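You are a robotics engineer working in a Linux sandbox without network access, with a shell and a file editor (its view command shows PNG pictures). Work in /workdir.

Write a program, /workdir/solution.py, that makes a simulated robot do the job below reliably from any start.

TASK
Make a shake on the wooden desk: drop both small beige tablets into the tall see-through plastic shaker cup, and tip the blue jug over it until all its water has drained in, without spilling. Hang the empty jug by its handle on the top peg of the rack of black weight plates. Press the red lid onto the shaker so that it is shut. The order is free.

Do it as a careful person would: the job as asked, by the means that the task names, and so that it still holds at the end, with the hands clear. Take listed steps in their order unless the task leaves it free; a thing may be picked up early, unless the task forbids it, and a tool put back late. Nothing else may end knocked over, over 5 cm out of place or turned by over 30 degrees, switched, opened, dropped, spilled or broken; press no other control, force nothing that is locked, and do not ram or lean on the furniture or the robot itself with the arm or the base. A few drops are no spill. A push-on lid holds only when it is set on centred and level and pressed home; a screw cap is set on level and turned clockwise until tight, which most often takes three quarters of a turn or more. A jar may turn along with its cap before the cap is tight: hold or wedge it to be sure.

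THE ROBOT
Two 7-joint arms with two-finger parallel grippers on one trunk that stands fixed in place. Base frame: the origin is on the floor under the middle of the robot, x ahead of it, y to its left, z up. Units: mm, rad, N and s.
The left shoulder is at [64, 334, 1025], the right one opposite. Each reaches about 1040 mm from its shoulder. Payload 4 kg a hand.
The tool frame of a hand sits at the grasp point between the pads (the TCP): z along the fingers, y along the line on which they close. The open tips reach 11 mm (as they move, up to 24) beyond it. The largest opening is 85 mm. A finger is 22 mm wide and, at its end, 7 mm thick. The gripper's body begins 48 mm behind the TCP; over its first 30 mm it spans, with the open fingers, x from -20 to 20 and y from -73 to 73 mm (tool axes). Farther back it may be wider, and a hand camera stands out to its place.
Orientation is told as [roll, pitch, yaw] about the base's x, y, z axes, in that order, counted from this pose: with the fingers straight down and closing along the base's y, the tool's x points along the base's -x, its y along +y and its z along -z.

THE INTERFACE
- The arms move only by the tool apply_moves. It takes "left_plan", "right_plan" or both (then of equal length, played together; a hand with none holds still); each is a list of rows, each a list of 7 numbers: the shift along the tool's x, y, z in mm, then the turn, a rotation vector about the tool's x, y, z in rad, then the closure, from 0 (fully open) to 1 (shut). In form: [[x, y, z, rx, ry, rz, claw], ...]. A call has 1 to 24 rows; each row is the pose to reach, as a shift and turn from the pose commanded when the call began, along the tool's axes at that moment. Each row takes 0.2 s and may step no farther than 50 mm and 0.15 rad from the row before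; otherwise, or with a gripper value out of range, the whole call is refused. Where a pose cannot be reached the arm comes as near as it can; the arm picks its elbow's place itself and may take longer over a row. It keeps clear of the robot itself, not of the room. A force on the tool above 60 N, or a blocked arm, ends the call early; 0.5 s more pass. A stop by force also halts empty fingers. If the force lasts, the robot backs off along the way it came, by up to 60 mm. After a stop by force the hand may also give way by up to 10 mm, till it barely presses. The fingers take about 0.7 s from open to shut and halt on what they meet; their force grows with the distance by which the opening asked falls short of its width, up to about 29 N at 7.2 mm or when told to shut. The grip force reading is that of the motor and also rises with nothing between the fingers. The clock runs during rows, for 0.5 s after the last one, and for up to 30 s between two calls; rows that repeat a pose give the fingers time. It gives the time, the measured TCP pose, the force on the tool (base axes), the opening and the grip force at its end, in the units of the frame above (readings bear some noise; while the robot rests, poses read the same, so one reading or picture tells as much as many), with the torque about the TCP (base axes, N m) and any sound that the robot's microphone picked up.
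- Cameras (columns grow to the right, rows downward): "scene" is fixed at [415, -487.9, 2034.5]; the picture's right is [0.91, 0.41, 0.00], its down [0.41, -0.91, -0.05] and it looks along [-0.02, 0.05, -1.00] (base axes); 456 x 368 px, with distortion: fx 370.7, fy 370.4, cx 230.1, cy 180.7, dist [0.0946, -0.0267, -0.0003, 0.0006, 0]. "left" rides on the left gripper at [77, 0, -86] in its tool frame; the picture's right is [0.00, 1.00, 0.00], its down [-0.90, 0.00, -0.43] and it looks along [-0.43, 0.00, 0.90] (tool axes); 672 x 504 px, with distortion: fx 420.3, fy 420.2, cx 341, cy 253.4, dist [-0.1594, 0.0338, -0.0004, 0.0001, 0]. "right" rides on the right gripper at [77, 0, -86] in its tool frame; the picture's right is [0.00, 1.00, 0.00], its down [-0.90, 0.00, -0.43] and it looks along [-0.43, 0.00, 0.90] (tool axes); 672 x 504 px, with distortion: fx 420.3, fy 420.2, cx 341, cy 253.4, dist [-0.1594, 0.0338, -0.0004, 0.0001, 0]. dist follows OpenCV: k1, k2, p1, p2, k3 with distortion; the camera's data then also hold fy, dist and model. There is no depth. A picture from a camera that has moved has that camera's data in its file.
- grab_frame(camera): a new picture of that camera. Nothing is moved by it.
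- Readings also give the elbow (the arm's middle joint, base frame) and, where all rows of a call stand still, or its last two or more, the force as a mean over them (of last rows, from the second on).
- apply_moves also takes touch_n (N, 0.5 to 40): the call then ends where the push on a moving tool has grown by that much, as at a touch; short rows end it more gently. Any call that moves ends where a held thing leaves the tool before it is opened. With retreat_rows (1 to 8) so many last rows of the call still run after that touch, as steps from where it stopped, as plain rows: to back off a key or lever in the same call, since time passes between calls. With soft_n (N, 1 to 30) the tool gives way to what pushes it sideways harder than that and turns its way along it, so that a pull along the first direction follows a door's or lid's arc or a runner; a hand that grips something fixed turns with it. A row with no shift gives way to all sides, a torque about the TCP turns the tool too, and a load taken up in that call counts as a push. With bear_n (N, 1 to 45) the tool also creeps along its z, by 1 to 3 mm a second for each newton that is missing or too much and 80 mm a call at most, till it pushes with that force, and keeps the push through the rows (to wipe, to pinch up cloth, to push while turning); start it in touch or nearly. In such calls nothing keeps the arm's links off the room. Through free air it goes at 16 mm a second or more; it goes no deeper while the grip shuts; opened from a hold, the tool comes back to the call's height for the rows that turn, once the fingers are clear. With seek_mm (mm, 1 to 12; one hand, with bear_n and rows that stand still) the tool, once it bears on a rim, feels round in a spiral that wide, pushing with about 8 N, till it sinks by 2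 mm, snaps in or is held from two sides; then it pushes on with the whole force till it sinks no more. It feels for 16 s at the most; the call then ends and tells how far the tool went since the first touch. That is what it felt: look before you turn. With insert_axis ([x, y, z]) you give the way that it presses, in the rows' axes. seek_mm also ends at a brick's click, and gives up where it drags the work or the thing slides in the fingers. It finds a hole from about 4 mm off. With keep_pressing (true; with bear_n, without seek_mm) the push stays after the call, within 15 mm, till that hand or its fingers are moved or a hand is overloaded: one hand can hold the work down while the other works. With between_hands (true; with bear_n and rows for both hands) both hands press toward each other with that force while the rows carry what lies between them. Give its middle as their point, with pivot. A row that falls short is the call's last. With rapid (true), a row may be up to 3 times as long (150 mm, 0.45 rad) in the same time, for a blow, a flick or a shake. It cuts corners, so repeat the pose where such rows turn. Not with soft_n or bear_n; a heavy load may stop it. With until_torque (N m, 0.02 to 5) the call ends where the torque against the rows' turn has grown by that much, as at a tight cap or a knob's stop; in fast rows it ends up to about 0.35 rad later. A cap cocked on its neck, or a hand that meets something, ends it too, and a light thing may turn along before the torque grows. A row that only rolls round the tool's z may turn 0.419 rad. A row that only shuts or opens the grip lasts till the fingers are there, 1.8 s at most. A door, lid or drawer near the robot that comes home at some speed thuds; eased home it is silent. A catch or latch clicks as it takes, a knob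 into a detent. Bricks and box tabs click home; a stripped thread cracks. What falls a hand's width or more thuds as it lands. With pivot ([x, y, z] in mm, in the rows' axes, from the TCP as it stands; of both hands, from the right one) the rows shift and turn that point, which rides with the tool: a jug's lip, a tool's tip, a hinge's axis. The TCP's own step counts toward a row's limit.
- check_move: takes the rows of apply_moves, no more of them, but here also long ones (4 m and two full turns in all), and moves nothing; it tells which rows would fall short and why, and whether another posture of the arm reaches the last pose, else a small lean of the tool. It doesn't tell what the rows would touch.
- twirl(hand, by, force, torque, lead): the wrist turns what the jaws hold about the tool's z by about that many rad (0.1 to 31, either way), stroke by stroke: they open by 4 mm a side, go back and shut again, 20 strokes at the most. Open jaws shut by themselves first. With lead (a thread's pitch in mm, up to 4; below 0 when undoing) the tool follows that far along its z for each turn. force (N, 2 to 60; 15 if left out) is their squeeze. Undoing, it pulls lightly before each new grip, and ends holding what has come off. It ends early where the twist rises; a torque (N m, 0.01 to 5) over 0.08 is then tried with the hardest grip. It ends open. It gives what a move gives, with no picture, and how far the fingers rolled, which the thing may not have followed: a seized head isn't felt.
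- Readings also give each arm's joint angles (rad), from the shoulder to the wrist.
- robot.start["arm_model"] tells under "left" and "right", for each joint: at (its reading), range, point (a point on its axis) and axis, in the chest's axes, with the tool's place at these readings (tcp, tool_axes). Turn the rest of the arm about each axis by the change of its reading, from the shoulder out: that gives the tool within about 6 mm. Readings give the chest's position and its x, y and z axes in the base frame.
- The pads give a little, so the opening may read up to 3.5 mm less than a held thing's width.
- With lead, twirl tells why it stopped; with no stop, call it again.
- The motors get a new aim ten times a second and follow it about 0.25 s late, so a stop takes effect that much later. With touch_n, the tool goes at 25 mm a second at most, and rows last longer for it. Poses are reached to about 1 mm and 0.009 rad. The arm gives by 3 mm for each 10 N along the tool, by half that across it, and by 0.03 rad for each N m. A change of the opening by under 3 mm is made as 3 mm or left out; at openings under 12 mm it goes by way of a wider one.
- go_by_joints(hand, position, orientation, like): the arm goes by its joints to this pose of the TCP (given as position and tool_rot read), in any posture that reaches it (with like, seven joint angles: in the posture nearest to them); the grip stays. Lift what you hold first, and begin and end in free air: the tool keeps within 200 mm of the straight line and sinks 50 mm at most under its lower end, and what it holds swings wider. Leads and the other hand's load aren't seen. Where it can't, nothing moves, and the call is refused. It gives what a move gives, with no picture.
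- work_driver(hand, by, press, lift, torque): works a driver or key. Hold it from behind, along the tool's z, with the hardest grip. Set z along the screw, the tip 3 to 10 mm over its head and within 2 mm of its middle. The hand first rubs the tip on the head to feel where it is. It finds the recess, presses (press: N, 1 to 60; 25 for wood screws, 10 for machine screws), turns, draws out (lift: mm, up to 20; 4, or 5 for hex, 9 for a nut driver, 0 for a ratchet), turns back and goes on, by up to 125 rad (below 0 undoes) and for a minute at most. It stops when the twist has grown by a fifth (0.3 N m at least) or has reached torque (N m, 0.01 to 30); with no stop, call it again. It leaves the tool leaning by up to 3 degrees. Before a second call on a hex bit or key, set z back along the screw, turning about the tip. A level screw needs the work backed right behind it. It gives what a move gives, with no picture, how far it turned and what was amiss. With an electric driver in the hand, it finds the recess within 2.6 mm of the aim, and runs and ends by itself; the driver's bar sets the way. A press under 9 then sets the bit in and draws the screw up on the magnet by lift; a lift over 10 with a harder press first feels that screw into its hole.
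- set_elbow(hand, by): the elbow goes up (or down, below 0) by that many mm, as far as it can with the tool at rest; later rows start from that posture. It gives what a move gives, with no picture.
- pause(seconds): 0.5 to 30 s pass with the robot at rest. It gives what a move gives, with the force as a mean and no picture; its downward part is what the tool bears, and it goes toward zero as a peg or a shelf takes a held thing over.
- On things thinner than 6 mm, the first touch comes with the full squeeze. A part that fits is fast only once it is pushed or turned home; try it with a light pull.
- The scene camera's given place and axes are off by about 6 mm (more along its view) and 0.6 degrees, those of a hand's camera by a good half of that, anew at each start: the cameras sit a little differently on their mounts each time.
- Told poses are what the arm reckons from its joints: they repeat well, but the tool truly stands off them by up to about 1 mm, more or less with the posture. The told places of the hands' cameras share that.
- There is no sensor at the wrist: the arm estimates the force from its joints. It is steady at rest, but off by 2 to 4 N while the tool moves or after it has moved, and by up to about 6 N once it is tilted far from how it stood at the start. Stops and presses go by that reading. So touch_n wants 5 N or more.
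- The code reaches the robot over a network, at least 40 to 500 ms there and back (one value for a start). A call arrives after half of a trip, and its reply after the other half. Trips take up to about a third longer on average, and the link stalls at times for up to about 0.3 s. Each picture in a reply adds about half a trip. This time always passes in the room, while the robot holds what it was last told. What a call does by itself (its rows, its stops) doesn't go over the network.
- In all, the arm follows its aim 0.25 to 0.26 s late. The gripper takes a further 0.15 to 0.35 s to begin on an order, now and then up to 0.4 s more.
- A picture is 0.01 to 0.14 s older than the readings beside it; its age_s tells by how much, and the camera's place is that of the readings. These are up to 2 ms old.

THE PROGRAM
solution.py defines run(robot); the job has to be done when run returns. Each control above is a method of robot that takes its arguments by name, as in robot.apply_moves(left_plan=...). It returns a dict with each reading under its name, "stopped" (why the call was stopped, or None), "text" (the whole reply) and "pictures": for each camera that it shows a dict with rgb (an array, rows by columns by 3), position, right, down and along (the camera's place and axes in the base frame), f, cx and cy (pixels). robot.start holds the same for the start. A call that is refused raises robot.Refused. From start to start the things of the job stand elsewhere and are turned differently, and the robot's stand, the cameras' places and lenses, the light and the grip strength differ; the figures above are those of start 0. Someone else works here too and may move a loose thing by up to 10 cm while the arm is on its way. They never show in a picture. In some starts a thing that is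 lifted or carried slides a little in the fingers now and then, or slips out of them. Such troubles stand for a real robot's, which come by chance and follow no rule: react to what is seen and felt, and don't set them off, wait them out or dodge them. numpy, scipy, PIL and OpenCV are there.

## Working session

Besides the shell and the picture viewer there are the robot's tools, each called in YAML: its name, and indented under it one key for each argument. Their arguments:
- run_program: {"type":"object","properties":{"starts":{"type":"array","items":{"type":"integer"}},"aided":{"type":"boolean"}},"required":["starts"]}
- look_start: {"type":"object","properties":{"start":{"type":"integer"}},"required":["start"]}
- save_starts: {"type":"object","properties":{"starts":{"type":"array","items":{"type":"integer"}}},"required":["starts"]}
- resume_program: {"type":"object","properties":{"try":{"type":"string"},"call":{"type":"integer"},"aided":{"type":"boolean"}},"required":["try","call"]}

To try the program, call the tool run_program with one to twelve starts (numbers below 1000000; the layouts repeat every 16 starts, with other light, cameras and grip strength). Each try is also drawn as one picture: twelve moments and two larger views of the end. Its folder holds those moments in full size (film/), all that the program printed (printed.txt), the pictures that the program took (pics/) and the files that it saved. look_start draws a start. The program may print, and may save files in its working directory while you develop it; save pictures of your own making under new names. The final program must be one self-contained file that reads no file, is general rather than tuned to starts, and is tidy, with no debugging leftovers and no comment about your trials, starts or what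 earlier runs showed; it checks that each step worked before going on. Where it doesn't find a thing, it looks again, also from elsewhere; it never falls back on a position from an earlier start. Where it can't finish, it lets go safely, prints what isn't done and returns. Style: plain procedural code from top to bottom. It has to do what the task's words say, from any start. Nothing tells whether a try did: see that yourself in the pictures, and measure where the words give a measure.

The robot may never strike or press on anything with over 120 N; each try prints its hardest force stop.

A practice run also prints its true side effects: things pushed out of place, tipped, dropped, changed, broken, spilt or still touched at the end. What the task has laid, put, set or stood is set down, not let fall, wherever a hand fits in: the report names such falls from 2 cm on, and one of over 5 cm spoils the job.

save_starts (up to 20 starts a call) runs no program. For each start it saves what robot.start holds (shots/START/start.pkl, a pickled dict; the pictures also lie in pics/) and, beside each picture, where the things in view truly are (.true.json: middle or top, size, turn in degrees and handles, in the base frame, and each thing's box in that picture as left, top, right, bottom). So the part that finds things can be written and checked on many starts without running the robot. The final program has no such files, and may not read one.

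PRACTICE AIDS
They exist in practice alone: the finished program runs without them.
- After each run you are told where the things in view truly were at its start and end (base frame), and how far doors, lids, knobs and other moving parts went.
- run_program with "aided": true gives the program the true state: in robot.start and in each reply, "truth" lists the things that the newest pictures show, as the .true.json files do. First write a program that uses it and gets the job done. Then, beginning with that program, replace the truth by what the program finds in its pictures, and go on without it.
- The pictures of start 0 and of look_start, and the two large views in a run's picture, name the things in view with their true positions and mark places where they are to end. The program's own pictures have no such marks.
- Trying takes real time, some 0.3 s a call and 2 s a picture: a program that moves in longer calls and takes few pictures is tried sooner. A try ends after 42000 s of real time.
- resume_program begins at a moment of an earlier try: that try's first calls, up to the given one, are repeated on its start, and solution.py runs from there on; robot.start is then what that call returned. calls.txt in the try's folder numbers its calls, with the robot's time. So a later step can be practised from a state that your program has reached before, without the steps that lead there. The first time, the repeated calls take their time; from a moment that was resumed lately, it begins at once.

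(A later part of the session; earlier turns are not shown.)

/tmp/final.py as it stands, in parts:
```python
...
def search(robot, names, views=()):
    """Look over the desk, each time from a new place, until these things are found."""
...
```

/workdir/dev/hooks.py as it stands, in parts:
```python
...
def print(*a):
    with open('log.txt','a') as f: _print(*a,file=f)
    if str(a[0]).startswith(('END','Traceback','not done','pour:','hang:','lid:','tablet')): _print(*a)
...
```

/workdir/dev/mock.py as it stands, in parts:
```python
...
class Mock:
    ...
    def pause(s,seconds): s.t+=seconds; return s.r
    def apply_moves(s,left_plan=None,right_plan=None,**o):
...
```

```bash
cd /workdir && sed -n 260,400p dev/src/f_see.py; grep -l "dent\|crush\|squash" runs/*/printed.txt | head
```

```text
    return r > 1.7 * g, g > 1.15 * r, (b > 1.25 * r) & (b > 1.15 * g)


def muted(view):
    """The view without its strongly coloured things."""
    bold = cv2.morphologyEx(np.any(tints(view["rgb"]), 0).astype(np.uint8), cv2.MORPH_CLOSE, np.ones((15, 15)))
    return dict(view, rgb=np.where(cv2.dilate(bold, np.ones((5, 5)))[..., None], np.float32(np.nan), view["rgb"]))


def edge_field(rgb):
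    """The edges' directions as doubled angles. Their strength hardly counts, so that a faint rim does
    as well as a bold one."""
    light_and_hues = np.float32([[0.33, 1, 0.7], [0.33, 0, -1], [0.33, -1, 0.3]])
    gx, gy = slopes(np.sqrt(np.maximum(rgb, 0) + 10) @ light_and_hues, 1.0)
    power = (gx ** 2 + gy ** 2).sum(-1)
    power += 3 * np.median(power[power > 0]) if power.any() else 1
    return (gx ** 2 - gy ** 2).sum(-1) / power, 2 * (gx * gy).sum(-1) / power


def desk_map(view, height):
    return flattened(view, WORLD["desk"] @ shift(0, 0, height), MAP_X, MAP_Y)


def stencil(radius):
    """Distances and directions from the middle of a square of map cells."""
    reach = np.arange(-int(radius / MAP_STEP) - 4, int(radius / MAP_STEP) + 5) * MAP_STEP
    x, y = np.meshgrid(reach, reach)
    return np.hypot(x, y), np.arctan2(y, x)


def mean_over(image, weights, factor=1):
    return cv2.filter2D(np.float32(image), -1, weights * factor / weights.sum(), borderType=cv2.BORDER_CONSTANT)


def ring_scores(view, height, radius):
    """For each place on the desk, how well edges at a height run round it at a radius (up to 1)."""
    distance, angle = stencil(radius)
    band = np.exp(-((distance - radius) / 1.6) ** 2)
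    cosine, sine = edge_field(desk_map(view, height))
    return mean_over(cosine, band, np.cos(2 * angle)) + mean_over(sine, band, np.sin(2 * angle))


def disc_scores(mask, radius):
    """For each place on the desk, how well a disc round it is filled while its surroundings are not."""
    distance = stencil(radius + 14)[0]
    return mean_over(mask, distance < radius - 3) - mean_over(mask, np.abs(distance - radius - 9) < 5)


def peaks(scores, spacing, least, count=5):
    """The highest scores that lie apart from each other, with their poses on the desk."""
    x, y = np.meshgrid(MAP_X, MAP_Y)
    scores, found = scores.copy(), []
    while len(found) < count and scores.max() > least:
        best = np.unravel_index(np.argmax(scores), scores.shape)
        distance = np.hypot(x - x[best], y - y[best])
        weights = np.maximum(scores - 0.7 * scores[best], 0) * (distance < 3.5)
        middle = shift(np.average(x, weights=weights), np.average(y, weights=weights), 0)
        found.append((scores[best], WORLD["desk"] @ middle))
        scores[distance < spacing] = 0
    return found


def surest(found, least):
    score, pose = max(found, key=lambda pair: pair[0], default=(0, None))
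    return pose if score > least else None


def in_frame(view, kind, pose):
    """Whether nearly all of a thing lies within the picture."""
    points = carried(pose, LOAD_BALLS[kind][:, :3])
    return np.isfinite(sample(view["rgb"], pixels(view, points)[:, None])).mean() > 0.9


def find_cup(view):
    """The see-through shaker shows only by its rim, its foot and its sides. A poor view of it can only
    confirm the place that is known."""
    plain, found = muted(view), []
    field = cv2.GaussianBlur(np.dstack(edge_field(view["rgb"])), (0, 0), 1.0)
    rim = ring_scores(plain, CUP_HEIGHT, 36.5)
    rims = [pose for _, pose in peaks(rim, 15, 0.3)]
    for score, pose in peaks(rim + 0.7 * ring_scores(plain, 1, 32.5), 15, 0.25):
        pose = next((other for other in rims if apart(other, pose) < 4), pose)
        points, outward = outline(view, placed(pose, LOOKS["cup"][0]))
        if len(points) > 20:
            angle = 2 * np.arctan2(outward[:, 1], outward[:, 0])
            along = sample(field, pixels(view, points)[:, None])[:, 0] * np.stack([np.cos(angle), np.sin(angle)], 1)
            score += np.nansum(along) / (len(points) + 20)
            found.append((score, pose))
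            if "cup" in WORLD and apart(pose, WORLD["cup"]) < 7 and score > 0.7:
                found.append((0.97, WORLD["cup"]))
    return surest(found, 0.95)


def find_tablets(view):
    """Round tops of the right size that have nearly the wood's hue, but are a little pinker."""
    plain = muted(view)
    light = np.log(np.maximum(desk_map(plain, TABLET_HEIGHT), 0) + 10)
    hue = light[..., :2] - light[..., 1:]
    seen = np.isfinite(hue[..., 0])
    wood = seen & (MAP_X < 0) & (MAP_Y[:, None] < 0) & ((MAP_X < -470) | (MAP_Y[:, None] > -190))
    if wood.sum() < 500:
        return []
    hue = np.nan_to_num(hue - np.median(hue[wood], 0))
    beige = seen & (np.abs(hue - [0.05, 0]) < 0.12).all(-1)
    distance = stencil(32)[0]
    top, around = distance < 12, np.abs(distance - 26) < 6
    pinker = mean_over(hue[..., 0], top) - mean_over(hue[..., 0] * beige, around) / (mean_over(beige, around) + 0.01)
    likely = np.clip(pinker / 0.024, 0, 1) * (mean_over(beige, top) > 0.85) * (mean_over(beige, around) > 0.3) * wood
    rings = (2 * ring_scores(plain, TABLET_HEIGHT - 0.5, 14.7) + ring_scores(plain, 0.5, 14.7)) / 3
    return [pose for score, pose in peaks(rings * likely * (MAP_Y[:, None] > -265), 29, 0.2, 4) if score > 0.38]


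def find_lid(view):
    guesses = peaks(disc_scores(tints(desk_map(view, LID_HEIGHT))[0], LID_RADIUS), 40, 0.4, 3)
    found = [fit(view, "lid", guess, (6, 6, 1, 0, 0, 0))[::-1] for _, guess in guesses if in_frame(view, "lid", guess)]
    return surest(found, 0.5)


def find_jug(view):
    """The body's blue outline tells the place, and the blue that stands out from it the handle's way."""
    blue, angles = tints(view["rgb"])[2] - 0.4, np.arange(0, 360, 4) * DEG
    handles = carried(turn("z", angles), [(x, 0, z) for x, z in HANDLE_PATH[1:-1]])
    rings = [mean_over(tints(desk_map(view, z))[2], np.abs(stencil(radius)[0] - radius) < 2)
             for radius, z in ((24, 8), (33, 38), (28, 98))]
    guesses = [WORLD["jug"]] if "jug" in WORLD else []
    for _, guess in peaks(cv2.GaussianBlur(np.mean(rings, 0), (0, 0), 2), 30, 0.35, 3):
        body = fit(view, "jug's body", guess, (15, 15, 0, 0, 0, 0), (25, 12, 6))[0]
        beside = np.where(painted(view, [*placed(body, LOOKS["jug's body"][0]), *view["covers"]]), 0, blue)
        votes = np.nansum(sample(np.float32(beside), pixels(view, carried(body, handles))), 1)
        if votes.max() > 1.5:
            votes = np.convolve(np.tile(votes, 3), np.hanning(7), "same")[len(angles):-len(angles)]
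            guesses.append(body @ turn("z", angles[np.argmax(votes)]))
    return surest([fit(view, "jug", guess, (4, 4, 1, 0, 0, 10), (12, 6, 3, 3))[::-1]
                   for guess in guesses if in_frame(view, "jug", guess)], 0.55)
```

```bash
cd /workdir && grep -n -B8 -A22 "op28.1/0.0" runs/028_start119/log.txt | cut -c1-250; grep -n "left the tool" runs/0*/log.txt | cut -c1-200
```

```text
386-    seen: cup [-504.1 -100.1]  moved0.0 | tablet 2 [-421.  -111.5]  moved2.2   scores [0.97, 0.0, 0.06]
387-#269 640.2 apply l rows4  desk[-397.5  -46.9   85.3] op50.3/0.0 F[-1.1 -0.4  0.1] slack1.14  
388-#270 643.4 apply l rows10 touch desk[-409.8  -80.3   49.9] op50.3/0.1 F[-1.6 -1.4 -1.8] slack1.00  
389-#271 look left 0.85 [ 1.2  2.  -9.9] 
390-      fit tablet 0.46 [ 0.4  1.  -0.2] [0. 0. 0.]
391-#272 646.5 apply l rows8 touch desk[-418.2 -103.6   25.8] op50.3/0.1 F[-1.5 -0.2 -1.2] slack0.89  
392-#273 look left 0.85 [ 1.2  2.  -9.9] 
393-      fit tablet 0.24 [ 1.2 -0.1 -0.2] [ 0.  0. -0.]
394:#274 649.7 apply l rows2  desk[-418.6 -103.8   25.7] op28.1/0.0 F[-2.  -0.7 -0.1] slack0.89 stopped in row 2 (left hand): the held thing left the tool; the commanded pose is now the measured one 
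395-#275 651.7 apply l rows2  desk[-418.6 -103.8   25.5] op50.0/0.1 F[-1.7 -1.  -0.6] slack0.89  
396-#276 655.1 apply l rows12  desk[-397.9  -47.3   85.7] op50.0/0.0 F[-1.3 -0.9 -1.6] slack1.14  
397-#277 look left 0.85 [ 1.2  2.  -9.9] 
398-    seen: cup [-504.1 -100.1]  moved0.0 | tablet 2 [-422.4 -110.2]  moved1.9   scores [0.97, 0.0, 0.06]
399-  -- withdraw ['left'] t=655
400-#278 660.2 apply l rows15  desk[-376.2   12.7  249.3] op50.0/0.0 F[-0.5 -0.8 -2.4] slack0.97  
401-  begin left 70/50 cost 5.7
402-#280 664.6 apply l rows2  desk[-397.6  -40.    78.7] op84.7/0.1 F[-1.5 -1.2 -1.8] slack1.15  
403-#281 look left 0.85 [ 1.2  2.  -9.9] 
404-    seen: cup [-504.1 -100.1]  moved0.0 | lid [-556.  -219.5]  moved0.7 | tablet 2 [-420.  -110.1]  moved2.4   scores [0.97, 0.0, 0.58]
405-#282 668.1 apply l rows4  desk[-394.7  -40.    79.1] op50.0/0.0 F[-1.9 -1.2 -1.8] slack1.15  
406-#283 671.2 apply l rows10 touch desk[-408.7  -76.3   47.1] op50.0/0.1 F[-2.1 -0.8 -2. ] slack1.06  
407-#284 look left 0.85 [ 1.2  2.  -9.9] 
408-      fit tablet 0.52 [-0.  -0.6  0.3] [ 0.  0. -0.]
409-#285 674.4 apply l rows8 touch desk[-417.2 -102.1   24.1] op50.0/0.1 F[-1.4 -1.2 -2.1] slack0.98  
410-#286 look left 0.85 [ 1.2  2.  -9.9] 
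411-      fit tablet 0.33 [-0.1 -0.9  0.2] [0. 0. 0.]
412-#287 676.6 apply l rows2  desk[-416.8 -101.7   24.6] op27.8/2.2 F[-1.4 -1.  -1.8] slack0.98  
413-#288 679.2 apply l rows9  desk[-394.3  -39.6   79.4] op27.8/1.7 F[-1.5 -1.2 -2.2] slack1.15  
414-#289 682.9 apply l rows12  desk[-473.7   15.4  197.6] op27.8/1.9 F[-0.3 -1.  -2.1] slack1.03  
415-  brought the shaker cost 2.2 130
416-#290 look left 0.85 [ 1.2  2.  -9.9] 
runs/023_start78/log.txt:130:#98 207.8 apply r rows16  desk[-399.6  -54.7  227.2] op12.9/1.7 F[-2.   1.   0.3] slack0.53 stopped in row 11 (right hand): the held thing left the tool; the commanded pos
runs/023_start78/log.txt:131:pour: the right hand stopped short: stopped in row 11 (right hand): the held thing left the tool; the commanded pose is now the measured one
runs/026_start103/log.txt:157:#112 233.5 go_by r rows0  desk[-301.4  108.9  142.7] op49.2/1.8 F[-0.5  0.8 -0.6] slack0.48 stopped (right hand): the held thing left the tool; the commanded pose is now 
runs/026_start103/log.txt:158:hang: the right arm stopped on its way: stopped (right hand): the held thing left the tool; the commanded pose is now the measured one
runs/026_start99/log.txt:82:#63 136.2 apply r rows20  desk[-310.3  -91.7  135.9] op16.1/1.3 F[ 1.1 -1.   0.4] slack0.59 stopped in row 5 (right hand): the held thing left the tool; the commanded pose 
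runs/026_start99/log.txt:83:pour: the right hand stopped short: stopped in row 5 (right hand): the held thing left the tool; the commanded pose is now the measured one
runs/028_start119/log.txt:27:#19 50.8 apply l rows2  desk[-51.1 -19.   25.8] op25.5/27.3 F[0.3 0.2 0.3] slack0.56 stopped in row 2 (left hand): the held thing left the tool; the commanded pose is now 
runs/028_start119/log.txt:394:#274 649.7 apply l rows2  desk[-418.6 -103.8   25.7] op28.1/0.0 F[-2.  -0.7 -0.1] slack0.89 stopped in row 2 (left hand): the held thing left the tool; the commanded pose
runs/028_start123/log.txt:111:#78 149.4 apply l rows10  desk[-352.9  -68.4  256. ] op0.0/13.8 F[ 1.7 -1.3 -1. ] slack0.75 stopped in row 10 (left hand): the held thing left the tool; the commanded pos
runs/028_start123/log.txt:112:the left hand stopped short: stopped in row 10 (left hand): the held thing left the tool; the commanded pose is now the measured one
```

```bash
cd /workdir && for f in runs/02[3-8]*/log.txt; do echo -n "$(echo $f | cut -d/ -f2) jug:"; grep -E "apply . rows2 .*op6[0-9]\.[0-9]/" $f | sed -E 's/.*apply (.).*op([0-9.]+\/[0-9.]+).*/\1\2/' | head -3| tr '\n' ' '; echo -n " tab:"; grep -E "apply . rows2 .*op2[0-9]\.[0-9]/" $f | sed -E 's/.*apply (.).*op([0-9.]+\/[0-9.]+).*/\1\2/' | head -2 | tr '\n' ' '; echo -n " open:";  grep -E "apply . rows4 .*op(49|50|51)\.[0-9]/" $f | sed -E 's/.*apply (.).*op([0-9.]+)\/.*/\1\2/' | head -2 | tr '\n' ' '; echo; done
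```

```text
023_start66 jug:r67.3/23.6 r67.6/24.5  tab:r28.9/2.6 r28.9/2.6  open:r50.4 r50.4 
023_start69 jug:r66.7/24.3 r67.9/24.0 r67.3/24.1  tab:r28.8/3.0 r28.8/3.1  open:r50.5 r50.5 
023_start70 jug:r67.2/26.9 r66.4/26.8 r66.4/26.5  tab:l28.8/3.1 r28.8/3.2  open:l50.4 r50.4 
023_start71 jug:r67.5/24.7 r67.5/25.2 r67.5/24.9  tab:l29.1/4.0 l28.8/3.1  open:l50.4 l50.4 
023_start74 jug:r67.7/38.5 r67.7/38.5  tab:r28.8/4.7 r28.8/4.4  open:r50.4 r50.4 
023_start75 jug:l67.2/24.0 r68.0/24.1 r66.8/23.2  tab:l29.2/3.7 l29.2/3.7  open:l50.4 l50.4 
023_start76 jug:l68.1/39.6 r66.3/39.2 r66.9/39.4  tab:l28.8/4.0 l28.8/4.4  open:l50.4 l50.4 
023_start77 jug:l68.0/27.5 r67.2/27.5 r66.8/28.1  tab:l29.2/4.0 l27.2/0.0  open:l50.4 l50.4 
023_start78 jug:r66.4/38.2 r66.4/38.8  tab:l29.1/4.1 r28.8/5.0  open:l50.4 r50.4 
023_start79 jug:r68.8/34.7 r67.6/34.9  tab:r28.9/3.6 r28.9/3.7  open:r50.4 r50.4 
025_start84 jug:r67.6/31.3 r67.9/31.5 r67.9/31.2  tab:r28.8/5.0 r29.1/3.8  open:r50.5 r49.9 
025_start85 jug:r67.3/23.8 r68.8/23.5  tab:r29.3/3.8 l28.9/3.1  open:r50.4 r50.0 
025_start86 jug:r66.7/32.0 r66.0/32.0 r66.5/32.1  tab:l28.8/6.1 r28.8/4.2  open:l50.4 r50.4 
025_start87 jug:r66.5/32.7 r68.0/32.9  tab:l28.7/4.2 l28.7/4.0  open:l50.3 l50.3 
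025_start91 jug:r66.8/34.5 r68.0/34.1 r67.5/34.4  tab:l28.8/4.5 r28.8/3.7  open:l50.5 l50.5 
025_start92 jug:r66.5/20.7 r67.2/20.7 r67.2/20.8  tab:l29.2/2.3 l28.8/2.5  open:l50.5 l50.5 
025_start93 jug:l66.5/36.3 r67.2/36.3 r67.9/36.7  tab:l28.8/5.0 l28.8/3.5  open:l50.4 l50.4 
025_start94 jug:r66.3/34.2 r66.3/33.6 r67.9/34.2  tab:l28.8/2.6 r28.8/3.7  open:l50.5 l50.5 
026_start101 jug:r66.9/28.9 r68.5/28.7  tab:r29.1/3.7 r28.8/3.5  open:r49.9 r50.6 
026_start102 jug:r66.4/24.1 r66.0/24.0 r66.0/23.7  tab:l28.8/4.9 r28.8/3.1  open:l50.4 r50.0 
026_start103 jug:r66.0/26.3 r68.0/25.9  tab:l28.8/4.7 l28.8/2.5  open:l50.4 l50.4 
026_start107 jug:l66.7/42.8 r67.9/42.3 r67.9/42.1  tab:l28.9/4.8 l28.9/4.8  open:l50.3 l50.3 
026_start108 jug:r66.0/37.5 r67.2/37.6 l67.2/38.1  tab:l29.2/4.1 l29.2/4.5  open:l50.4 l50.4 
026_start110 jug:r65.6/31.2 r67.2/31.4  tab:l28.8/3.3 r28.8/5.0  open:l50.4 r50.4 
026_start96 jug:r68.3/27.3 r68.3/26.8  tab:r29.2/3.7 r28.7/4.0  open:r50.3 r50.3 
026_start97 jug:r67.1/23.9 r68.4/23.2  tab:r28.8/2.8 r28.8/2.9  open:r50.4 r50.4 
026_start98 jug:r67.7/30.0 r68.9/30.0  tab:r28.8/3.0 r28.8/3.3  open:r50.4 r50.4 
026_start99 jug:r68.4/37.4 r68.4/37.3 r68.4/37.2  tab:r28.8/4.9 r29.3/4.2  open:r50.4 r50.4 
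027_start102 jug:r64.4/23.9  tab: open:
028_start112 jug:r68.8/31.5 r68.8/32.2  tab:r28.8/4.8 r28.8/3.6  open:r50.4 r50.4 
028_start113 jug:r67.6/42.2 r67.6/41.6 r68.5/40.9  tab:r28.8/4.2 r29.3/5.0  open:r50.4 r50.4 
028_start116 jug:r68.0/42.7 r68.0/42.3 r67.2/42.0  tab:r28.8/5.4 r29.2/4.5  open:r50.4 r50.4 
028_start117 jug:r66.9/24.6 r68.3/24.9  tab:r28.8/4.0 r28.8/3.2  open:r50.1 r50.4 
028_start118 jug:r66.8/23.6 r66.0/23.5 r67.5/24.0  tab:l29.2/3.1 r29.2/3.7  open:l50.5 r50.0 
028_start119 jug:r66.2/38.0  tab:l25.5/27.3 l27.4/0.0  open:l50.3 l50.3 
028_start121 jug:r67.5/38.3 r67.8/38.5  tab:r28.8/4.6 r28.8/3.6  open:r50.6 r50.6 
028_start122 jug: tab:r29.2/3.3  open:r50.4 
028_start123 jug:l66.4/24.9  tab:l29.3/3.9 l28.8/3.2  open:l50.4 l50.4 
028_start124 jug:r65.9/44.4 r67.5/44.5 l65.9/45.0  tab:l28.8/4.6 l28.8/3.9  open:l50.6 l50.6 
```

```bash
cd /workdir && python3 - <<'E'
import re,glob
for f in sorted(glob.glob('runs/02[3-8]*/log.txt')):
    L=[l for l in open(f) if re.match(r'#\d+ [\d.]+ apply',l)]
    out=[]
    for a,b in zip(L,L[1:]):
        if re.search(r'rows2 .*op2\d\.\d/',b): out.append('%.1f'%(float(b.split()[1])-float(a.split()[1])))
    print(f.split('/')[1],' '.join(out),end=' | ')
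E
echo; ls runs/00[2-6]*/; grep -n -i "tablet\|dent" runs/00[2-6]*/printed.txt | head -30 | cut -c1-200
```

```text
023_start66 1.8 1.8 | 023_start69 1.8 1.7 | 023_start70 1.5 1.7 | 023_start71 1.6 1.8 | 023_start74 1.5 1.8 | 023_start75 1.8 1.8 | 023_start76 1.8 1.7 | 023_start77 1.7 1.6 1.9 | 023_start78 1.9 1.7 | 023_start79 1.5 1.5 | 025_start84 1.9 2.1 | 025_start85 2.4 2.5 | 025_start86 2.5 2.3 | 025_start87 2.0 2.1 | 025_start91 1.6 1.5 | 025_start92 1.5 1.6 | 025_start93 3.4 2.4 | 025_start94 2.6 2.2 | 026_start101 2.1 2.2 | 026_start102 1.7 1.6 | 026_start103 1.9 1.9 | 026_start107 1.7 1.9 | 026_start108 1.5 1.5 | 026_start110 1.5 1.4 | 026_start96 1.5 1.5 | 026_start97 1.8 1.7 | 026_start98 2.3 2.3 | 026_start99 1.7 1.7 | 027_start102  | 028_start112 1.7 1.5 | 028_start113 2.3 2.0 | 028_start116 2.3 2.1 | 028_start117 2.2 2.1 | 028_start118 2.9 2.9 | 028_start119 3.2 2.2 2.2 2.2 2.2 2.2 2.2 2.1 2.2 3.2 2.2 | 028_start121 1.7 1.9 | 028_start122 1.7 | 028_start123 1.6 1.6 | 028_start124 1.7 2.0 | 
runs/002_start1/:
pics

runs/003_start8/:
calls.txt
film.png
printed.txt
solution.py

runs/004_start12/:
calls.txt
film.png
printed.txt
solution.py

runs/005_start12/:
calls.txt
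film.png
printed.txt
solution.py

runs/006_start3/:
calls.txt
film.png
printed.txt
solution.py
runs/003_start8/printed.txt:28:{'stopped': None, 'text': 'every row is in reach', 'every row is in reach': '', 'truth': [{'name': 'whey tablet', 'centre': [394.0, -700.0, 788.0], 'size': [30.0, 30.0, 
```

```bash
cd /workdir && cat > solution.py <<'E'
def run(robot):
    def go(op,n):
        r=robot.apply_moves(left_plan=[[0,0,0,0,0,0,1-op/85]]*n)
        print(op,n,r['time_s'],r['left_opening'],r['left_grip_force'],r['stopped'])
        return r
    print(robot.start['time_s'],robot.start['left_opening'])
    r=go(27.3,1); print(r['text'])
    for k in range(3):
        r=robot.pause(seconds=0.5); print('pause',r['time_s'],r['left_opening'],r['left_grip_force'])
    go(27.3,1); go(27.3,2)
    robot.grab_frame(camera='left')
    go(50,1); go(27.3,2); go(50,1); go(27.3,2)
E
```

```text
(no output)
```

resume_program:
  try: "028_start119"
  call: 18

```text
start 119: the program ran to its end; ended at 63 s after 11 calls; force stops 0; side effects: none; picture: runs/029_start119/film.png
truly, at the start (base frame, mm): whey tablet middle [749.0, -173.0, 788.0], turned 15.0 degrees; shaker top [680.0, -225.0, 788.0], turned -141.0 degrees; whey tablet middle [953.0, 154.0, 788.0], turned -21.0 degrees; milk jug middle [829.0, -80.0, 830.0], turned -108.0 degrees; shaker cup middle [680.0, -225.0, 855.0], turned -141.0 degrees; plate tree top peg top [463.0, 435.0, 1132.0], turned -45.0 degrees; weight plate middle [493.0, 464.0, 1117.0], turned -45.0 degrees; weight plate middle [511.0, 483.0, 1117.0], turned -45.0 degrees
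truly, at the end (base frame, mm): whey tablet middle [749.0, -173.0, 788.0], turned 15.0 degrees; shaker top [680.0, -225.0, 788.0], turned -141.0 degrees; whey tablet middle [953.0, 153.0, 788.0], turned -21.0 degrees; milk jug middle [829.0, -80.0, 830.0], turned -108.0 degrees; shaker cup middle [680.0, -225.0, 855.0], turned -141.0 degrees; plate tree top peg top [463.0, 435.0, 1132.0], turned -45.0 degrees; primer can button middle [290.0, -573.0, 933.0], slid to -0.0 (shut 0.0, open 4.0); primer can middle [290.0, -573.0, 851.0], turned 45.0 degrees; brush glass middle [403.0, -446.0, 822.0], turned 45.0 degrees; paint pot lid middle [410.0, -580.0, 819.0], turned -135.0 degrees; paint pot lid middle [375.0, -615.0, 819.0], turned -135.0 degrees; sanding block middle [191.0, -658.0, 795.0], turned 45.0 degrees; paint pot middle [410.0, -580.0, 796.0], turned -135.0 degrees; paint pot middle [375.0, -615.0, 796.0], turned -135.0 degrees; model castle wall middle [1061.0, -255.0, 870.0], turned -135.0 degrees; paint pot lid middle [304.0, -686.0, 819.0], turned -135.0 degrees
truly, parts that move: spray booth lamp switch slides from 0 (shut) to 16 (open) mm: 0 at the start, 0 to 0 on the way, 0 at the end; spray booth fan switch slides from 0 (shut) to 16 (open) mm: 0 at the start, 0 to 0 on the way, 0 at the end; primer can button slides from 0 (shut) to 4 (open) mm: -0 at the start, -0 to -0 on the way, -0 at the end
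47.9 50.3
27.3 1 49.5 28.5 14.1 None
time_s: 49.5
left_position: [943.3, 154.1, 805.6]
left_tool_rot: [-0.003, 0.694, 3.049]
left_force: [0.1, 0.2, 0.2]
left_mean force: [0.48, 0.24, -0.05]
left_moment: [-0.35, 0.14, 0.07]
left_opening: 28.5
left_grip_force: 14.1
left_joint angles: [0.304, 1.297, 0.316, 0.597, -0.279, 0.581, -0.052]
left_elbow: [448.9, 213.9, 1136.9]
right_position: [212.1, -411.7, 1135.0]
right_tool_rot: [0.0, 0.141, 2.639]
right_force: [-1.8, -0.5, 2.3]
right_mean force: [-1.78, -0.49, 2.3]
right_moment: [0.02, -0.19, 0.06]
right_opening: 85.1
right_grip_force: 0.1
right_joint angles: [-0.48, -0.45, 0.009, 1.899, 0.005, 1.55, -0.014]
right_elbow: [-105.0, -250.0, 1404.2]
left joints allow a turn about the tool's z of: [3.491, -3.142]
chest position: [0.0, 0.1, 1025.0]
chest axes: [[1.0, 0.0, 0.0], [0.0, 1.0, 0.0], [0.0, 0.0, 1.0]]
pause 50.9 25.5 25.3
pause 52.2 27.8 0.0
pause 53.6 27.8 0.1
27.3 1 54.4 27.8 0.1 stopped in row 1 (left hand): the held thing left the tool; the commanded pose is now the measured one
27.3 2 55.7 27.8 0.1 None
50 1 57.6 50.3 0.1 None
27.3 2 59.4 27.8 0.1 None
50 1 61.1 50.3 0.0 None
27.3 2 62.9 27.8 0.0 None
```

```bash
cd /workdir && cat > /tmp/mk.py <<'E'
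import sys
open('/workdir/solution.py','w').write('''
def run(robot):
    def go(op,n=1,dz=0):
        r=robot.apply_moves(left_plan=[[0,0,dz*(k+1)/n,0,0,0,1-op/85] for k in range(n)])
        print(op,n,r['time_s'],r['left_opening'],r['left_grip_force'],(r['stopped'] or '')[:60])
    def wait(n=2):
        for k in range(n):
            r=robot.pause(seconds=0.5); print('pause',r['time_s'],r['left_opening'],r['left_grip_force'])
    '''+sys.argv[1]+'\n')
E
python3 /tmp/mk.py "go(28.2);wait();go(50);go(27.8);wait();go(50);go(27.5);wait();go(50);go(27.3);wait();go(50);go(27.0);wait();go(50);go(26.5);wait();go(50);go(26);wait()"
```

```text
(no output)
```

resume_program:
  try: "028_start119"
  call: 18

```text
start 119: the program ran to its end; ended at 87 s after 27 calls; force stops 0; side effects: whey tablet is still touched; picture: runs/030_start119/film.png
truly, at the start (base frame, mm): whey tablet middle [749.0, -173.0, 788.0], turned 15.0 degrees; shaker top [680.0, -225.0, 788.0], turned -141.0 degrees; whey tablet middle [953.0, 154.0, 788.0], turned -21.0 degrees; milk jug middle [829.0, -80.0, 830.0], turned -108.0 degrees; shaker cup middle [680.0, -225.0, 855.0], turned -141.0 degrees; plate tree top peg top [463.0, 435.0, 1132.0], turned -45.0 degrees; weight plate middle [493.0, 464.0, 1117.0], turned -45.0 degrees; weight plate middle [511.0, 483.0, 1117.0], turned -45.0 degrees
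truly, at the end (base frame, mm): whey tablet middle [749.0, -173.0, 788.0], turned 15.0 degrees; shaker top [680.0, -225.0, 788.0], turned -141.0 degrees; whey tablet middle [953.0, 153.0, 788.0], turned -21.0 degrees; milk jug middle [829.0, -80.0, 830.0], turned -108.0 degrees; shaker cup middle [680.0, -225.0, 855.0], turned -141.0 degrees; plate tree top peg top [463.0, 435.0, 1132.0], turned -45.0 degrees; primer can button middle [290.0, -573.0, 933.0], slid to -0.0 (shut 0.0, open 4.0); primer can middle [290.0, -573.0, 851.0], turned 45.0 degrees; brush glass middle [403.0, -446.0, 822.0], turned 45.0 degrees; paint pot lid middle [410.0, -580.0, 819.0], turned -135.0 degrees; paint pot lid middle [375.0, -615.0, 819.0], turned -135.0 degrees; sanding block middle [191.0, -658.0, 795.0], turned 45.0 degrees; paint pot middle [410.0, -580.0, 796.0], turned -135.0 degrees; paint pot middle [375.0, -615.0, 796.0], turned -135.0 degrees; model castle wall middle [1061.0, -255.0, 870.0], turned -135.0 degrees; paint pot lid middle [304.0, -686.0, 819.0], turned -135.0 degrees
truly, parts that move: primer can button slides from 0 (shut) to 4 (open) mm: -0 at the start, -0 to -0 on the way, -0 at the end
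28.2 1 49.5 27.8 29.9 
pause 50.9 28.9 0.1
pause 52.2 28.9 0.1
50 1 53.7 49.6 0.1 
27.8 1 55.4 27.8 0.1 
pause 56.7 27.8 0.0
pause 58.1 27.8 0.0
50 1 59.5 49.6 0.0 
27.5 1 61.0 27.8 0.1 
pause 62.3 27.8 0.0
pause 63.6 27.8 0.1
50 1 65.1 49.6 0.1 
27.3 1 66.5 27.8 0.0 
pause 67.8 27.8 0.0
pause 69.2 27.8 0.0
50 1 70.8 49.6 0.0 
27.0 1 72.5 27.4 1.7 
pause 73.8 27.4 1.5
pause 75.2 27.4 1.7
50 1 76.8 50.0 0.0 
26.5 1 78.5 27.4 2.3 
pause 79.8 27.4 2.3
pause 81.1 27.4 2.5
50 1 82.6 50.0 0.0 
26 1 84.2 27.4 2.7 
pause 85.6 27.4 3.1
pause 86.9 27.4 3.3
```

```bash
cd /workdir && python3 /tmp/mk.py "go(32);go(27.3);wait(3);go(27.3,5,-30);go(27.3,5,30);go(50)"
```

```text
(no output)
```

resume_program:
  try: "028_start119"
  call: 18

```text
start 119: the program ran to its end; ended at 60 s after 8 calls; force stops 0; side effects: none; picture: runs/031_start119/film.png
truly, at the start (base frame, mm): whey tablet middle [749.0, -173.0, 788.0], turned 15.0 degrees; shaker top [680.0, -225.0, 788.0], turned -141.0 degrees; whey tablet middle [953.0, 154.0, 788.0], turned -21.0 degrees; milk jug middle [829.0, -80.0, 830.0], turned -108.0 degrees; shaker cup middle [680.0, -225.0, 855.0], turned -141.0 degrees; plate tree top peg top [463.0, 435.0, 1132.0], turned -45.0 degrees; weight plate middle [493.0, 464.0, 1117.0], turned -45.0 degrees; weight plate middle [511.0, 483.0, 1117.0], turned -45.0 degrees
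truly, at the end (base frame, mm): whey tablet middle [749.0, -173.0, 788.0], turned 15.0 degrees; shaker top [680.0, -225.0, 788.0], turned -141.0 degrees; whey tablet middle [953.0, 153.0, 788.0], turned -20.0 degrees; milk jug middle [829.0, -80.0, 830.0], turned -108.0 degrees; shaker cup middle [680.0, -225.0, 855.0], turned -141.0 degrees; plate tree top peg top [463.0, 435.0, 1132.0], turned -45.0 degrees; primer can button middle [290.0, -573.0, 933.0], slid to -0.0 (shut 0.0, open 4.0); primer can middle [290.0, -573.0, 851.0], turned 45.0 degrees; brush glass middle [403.0, -446.0, 822.0], turned 45.0 degrees; paint pot lid middle [410.0, -580.0, 819.0], turned -135.0 degrees; paint pot lid middle [375.0, -615.0, 819.0], turned -135.0 degrees; sanding block middle [191.0, -658.0, 795.0], turned 45.0 degrees; paint pot middle [410.0, -580.0, 796.0], turned -135.0 degrees; paint pot middle [375.0, -615.0, 796.0], turned -135.0 degrees; model castle wall middle [1061.0, -255.0, 870.0], turned -135.0 degrees; paint pot lid middle [304.0, -686.0, 819.0], turned -135.0 degrees
truly, parts that move: primer can button slides from 0 (shut) to 4 (open) mm: -0 at the start, -0 to -0 on the way, -0 at the end
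32 1 49.5 32.6 0.1 
27.3 1 50.8 28.9 6.7 
pause 52.2 28.9 6.2
pause 53.5 28.9 6.8
pause 54.9 28.9 6.2
27.3 5 56.7 28.9 6.5 
27.3 5 58.6 28.5 6.9 
50 1 60.2 50.0 0.0
```

```bash
cd /workdir && python3 /tmp/mk.py "
    for first,dy,op in [(32,0,50),(33,3,50),(31,-5,49),(32,4,51),(34,-4,50),(33,0,48),(32.5,5,50),(31.5,-3,52),(33,-3,50),(32,3,50),(33,2,50),(33,-2,50)]:
        robot.apply_moves(left_plan=[[0,dy,0,0,0,0,1-op/85]]*2)
        go(first);go(27.3,2);wait(1);go(50)"; cat solution.py | tail -5
```

```text
            r=robot.pause(seconds=0.5); print('pause',r['time_s'],r['left_opening'],r['left_grip_force'])
    
    for first,dy,op in [(32,0,50),(33,3,50),(31,-5,49),(32,4,51),(34,-4,50),(33,0,48),(32.5,5,50),(31.5,-3,52),(33,-3,50),(32,3,50),(33,2,50),(33,-2,50)]:
        robot.apply_moves(left_plan=[[0,dy,0,0,0,0,1-op/85]]*2)
        go(first);go(27.3,2);wait(1);go(50)
```

resume_program:
  try: "028_start119"
  call: 18

```text
start 119: the program ran to its end; ended at 135 s after 60 calls; force stops 0; side effects: whey tablet broken; picture: runs/032_start119/film.png
truly, at the start (base frame, mm): whey tablet middle [749.0, -173.0, 788.0], turned 15.0 degrees; shaker top [680.0, -225.0, 788.0], turned -141.0 degrees; whey tablet middle [953.0, 154.0, 788.0], turned -21.0 degrees; milk jug middle [829.0, -80.0, 830.0], turned -108.0 degrees; shaker cup middle [680.0, -225.0, 855.0], turned -141.0 degrees; plate tree top peg top [463.0, 435.0, 1132.0], turned -45.0 degrees; weight plate middle [493.0, 464.0, 1117.0], turned -45.0 degrees; weight plate middle [511.0, 483.0, 1117.0], turned -45.0 degrees
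truly, at the end (base frame, mm): whey tablet middle [749.0, -173.0, 788.0], turned 15.0 degrees; shaker top [680.0, -225.0, 788.0], turned -141.0 degrees; whey tablet middle [954.0, 152.0, 788.0], turned -17.0 degrees; milk jug middle [829.0, -80.0, 830.0], turned -108.0 degrees; shaker cup middle [680.0, -225.0, 855.0], turned -141.0 degrees; plate tree top peg top [463.0, 435.0, 1132.0], turned -45.0 degrees; primer can button middle [290.0, -573.0, 933.0], slid to -0.0 (shut 0.0, open 4.0); primer can middle [290.0, -573.0, 851.0], turned 45.0 degrees; brush glass middle [403.0, -446.0, 822.0], turned 45.0 degrees; paint pot lid middle [410.0, -580.0, 819.0], turned -135.0 degrees; paint pot lid middle [375.0, -615.0, 819.0], turned -135.0 degrees; sanding block middle [191.0, -658.0, 795.0], turned 45.0 degrees; paint pot middle [410.0, -580.0, 796.0], turned -135.0 degrees; paint pot middle [375.0, -615.0, 796.0], turned -135.0 degrees; model castle wall middle [1061.0, -255.0, 870.0], turned -135.0 degrees; paint pot lid middle [304.0, -686.0, 819.0], turned -135.0 degrees
truly, parts that move: primer can button slides from 0 (shut) to 4 (open) mm: -0 at the start, -0 to -0 on the way, -0 at the end
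32 1 50.8 32.6 0.0 
27.3 2 52.3 28.9 6.2 
pause 53.6 28.9 6.8
50 1 55.1 50.0 0.1 
33 1 57.8 33.3 0.0 
27.3 2 59.3 28.9 4.9 
pause 60.6 28.9 4.4
50 1 62.2 50.3 0.0 
31 1 64.9 31.4 0.1 
27.3 2 67.3 27.8 0.6 stopped in row 2 (left hand): the held thing left the tool; 
pause 68.7 28.9 3.6
50 1 70.1 50.3 0.1 
32 1 72.8 32.6 0.1 
27.3 2 74.2 28.5 3.6 
pause 75.6 28.5 3.8
50 1 77.2 50.3 0.1 
34 1 79.9 34.4 0.1 
27.3 2 81.5 28.5 3.6 
pause 82.9 28.5 3.8
50 1 84.3 50.3 0.0 
33 1 87.5 33.3 0.1 
27.3 2 89.0 25.9 29.7 
pause 90.3 27.8 0.0
50 1 91.8 50.3 0.1 
32.5 1 94.7 32.6 0.1 
27.3 2 96.2 27.8 0.1 
pause 97.5 27.8 0.0
50 1 99.0 50.3 0.1 
31.5 1 101.7 31.4 0.1 
27.3 2 103.2 27.8 0.0 
pause 104.5 27.8 0.1
50 1 106.0 50.3 0.0 
33 1 108.7 33.7 0.1 
27.3 2 110.1 27.8 0.2 
pause 111.5 27.8 0.1
50 1 113.1 50.3 0.0 
32 1 115.8 31.4 0.0 
27.3 2 117.5 27.8 0.0 
pause 118.8 27.8 0.0
50 1 120.4 50.3 0.0 
33 1 123.1 33.7 0.0 
27.3 2 124.5 27.8 0.1 
pause 125.9 27.8 0.0
50 1 127.5 50.3 0.0 
33 1 130.2 33.7 0.1 
27.3 2 132.0 27.8 0.0 
pause 133.4 27.8 0.2
50 1 135.0 50.3 0.1
```

```bash
cd /workdir && cat > solution.py <<'E'
def run(robot):
    def go(op,n=1,dy=0):
        return robot.apply_moves(left_plan=[[0,dy,0,0,0,0,1-op/85] for k in range(n)])
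    ask=26.0
    for k in range(16):
        a=go(ask,2); b=robot.pause(seconds=0.5)
        print(round(ask,1),a['left_opening'],a['left_grip_force'],b['left_opening'],b['left_grip_force'],(a['stopped'] or '')[:60])
        ask=min(26.0,b['left_opening']-2.8)
        go(50); go(50,2,(2,-2)[k%2])
E
```

```text
(no output)
```

resume_program:
  try: "028_start119"
  call: 18

```text
start 119: the program ran to its end; ended at 148 s after 64 calls; force stops 0; side effects: none; picture: runs/033_start119/film.png
truly, at the start (base frame, mm): whey tablet middle [749.0, -173.0, 788.0], turned 15.0 degrees; shaker top [680.0, -225.0, 788.0], turned -141.0 degrees; whey tablet middle [953.0, 154.0, 788.0], turned -21.0 degrees; milk jug middle [829.0, -80.0, 830.0], turned -108.0 degrees; shaker cup middle [680.0, -225.0, 855.0], turned -141.0 degrees; plate tree top peg top [463.0, 435.0, 1132.0], turned -45.0 degrees; weight plate middle [493.0, 464.0, 1117.0], turned -45.0 degrees; weight plate middle [511.0, 483.0, 1117.0], turned -45.0 degrees
truly, at the end (base frame, mm): whey tablet middle [749.0, -173.0, 788.0], turned 15.0 degrees; shaker top [680.0, -225.0, 788.0], turned -141.0 degrees; whey tablet middle [956.0, 150.0, 788.0], turned -17.0 degrees; milk jug middle [829.0, -80.0, 830.0], turned -108.0 degrees; shaker cup middle [680.0, -225.0, 855.0], turned -141.0 degrees; plate tree top peg top [463.0, 435.0, 1132.0], turned -45.0 degrees; primer can button middle [290.0, -573.0, 933.0], slid to -0.0 (shut 0.0, open 4.0); primer can middle [290.0, -573.0, 851.0], turned 45.0 degrees; brush glass middle [403.0, -446.0, 822.0], turned 45.0 degrees; paint pot lid middle [410.0, -580.0, 819.0], turned -135.0 degrees; paint pot lid middle [375.0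, -615.0, 819.0], turned -135.0 degrees; sanding block middle [191.0, -658.0, 795.0], turned 45.0 degrees; paint pot middle [410.0, -580.0, 796.0], turned -135.0 degrees; paint pot middle [375.0, -615.0, 796.0], turned -135.0 degrees; model castle wall middle [1061.0, -255.0, 870.0], turned -135.0 degrees; paint pot lid middle [304.0, -686.0, 819.0], turned -135.0 degrees
truly, parts that move: primer can button slides from 0 (shut) to 4 (open) mm: -0 at the start, -0 to -0 on the way, -0 at the end
26.0 28.5 10.1 28.5 10.9 
25.7 28.1 12.0 28.1 12.3 
25.3 28.1 12.4 28.1 13.0 
25.3 28.1 12.8 28.1 12.6 
25.3 28.1 13.2 28.1 12.9 
25.3 28.1 13.5 28.1 13.3 
25.3 28.1 13.1 28.1 12.9 
25.3 27.8 13.1 27.8 12.8 
25.0 28.1 12.2 28.1 11.8 
25.3 28.1 11.8 28.1 12.0 
25.3 28.1 12.6 28.1 12.8 
25.3 27.8 13.2 27.8 13.2 
25.0 28.1 11.9 28.1 12.4 
25.3 27.8 12.9 27.8 12.8 
25.0 27.8 14.5 27.8 14.4 
25.0 27.8 14.3 27.8 14.4
```

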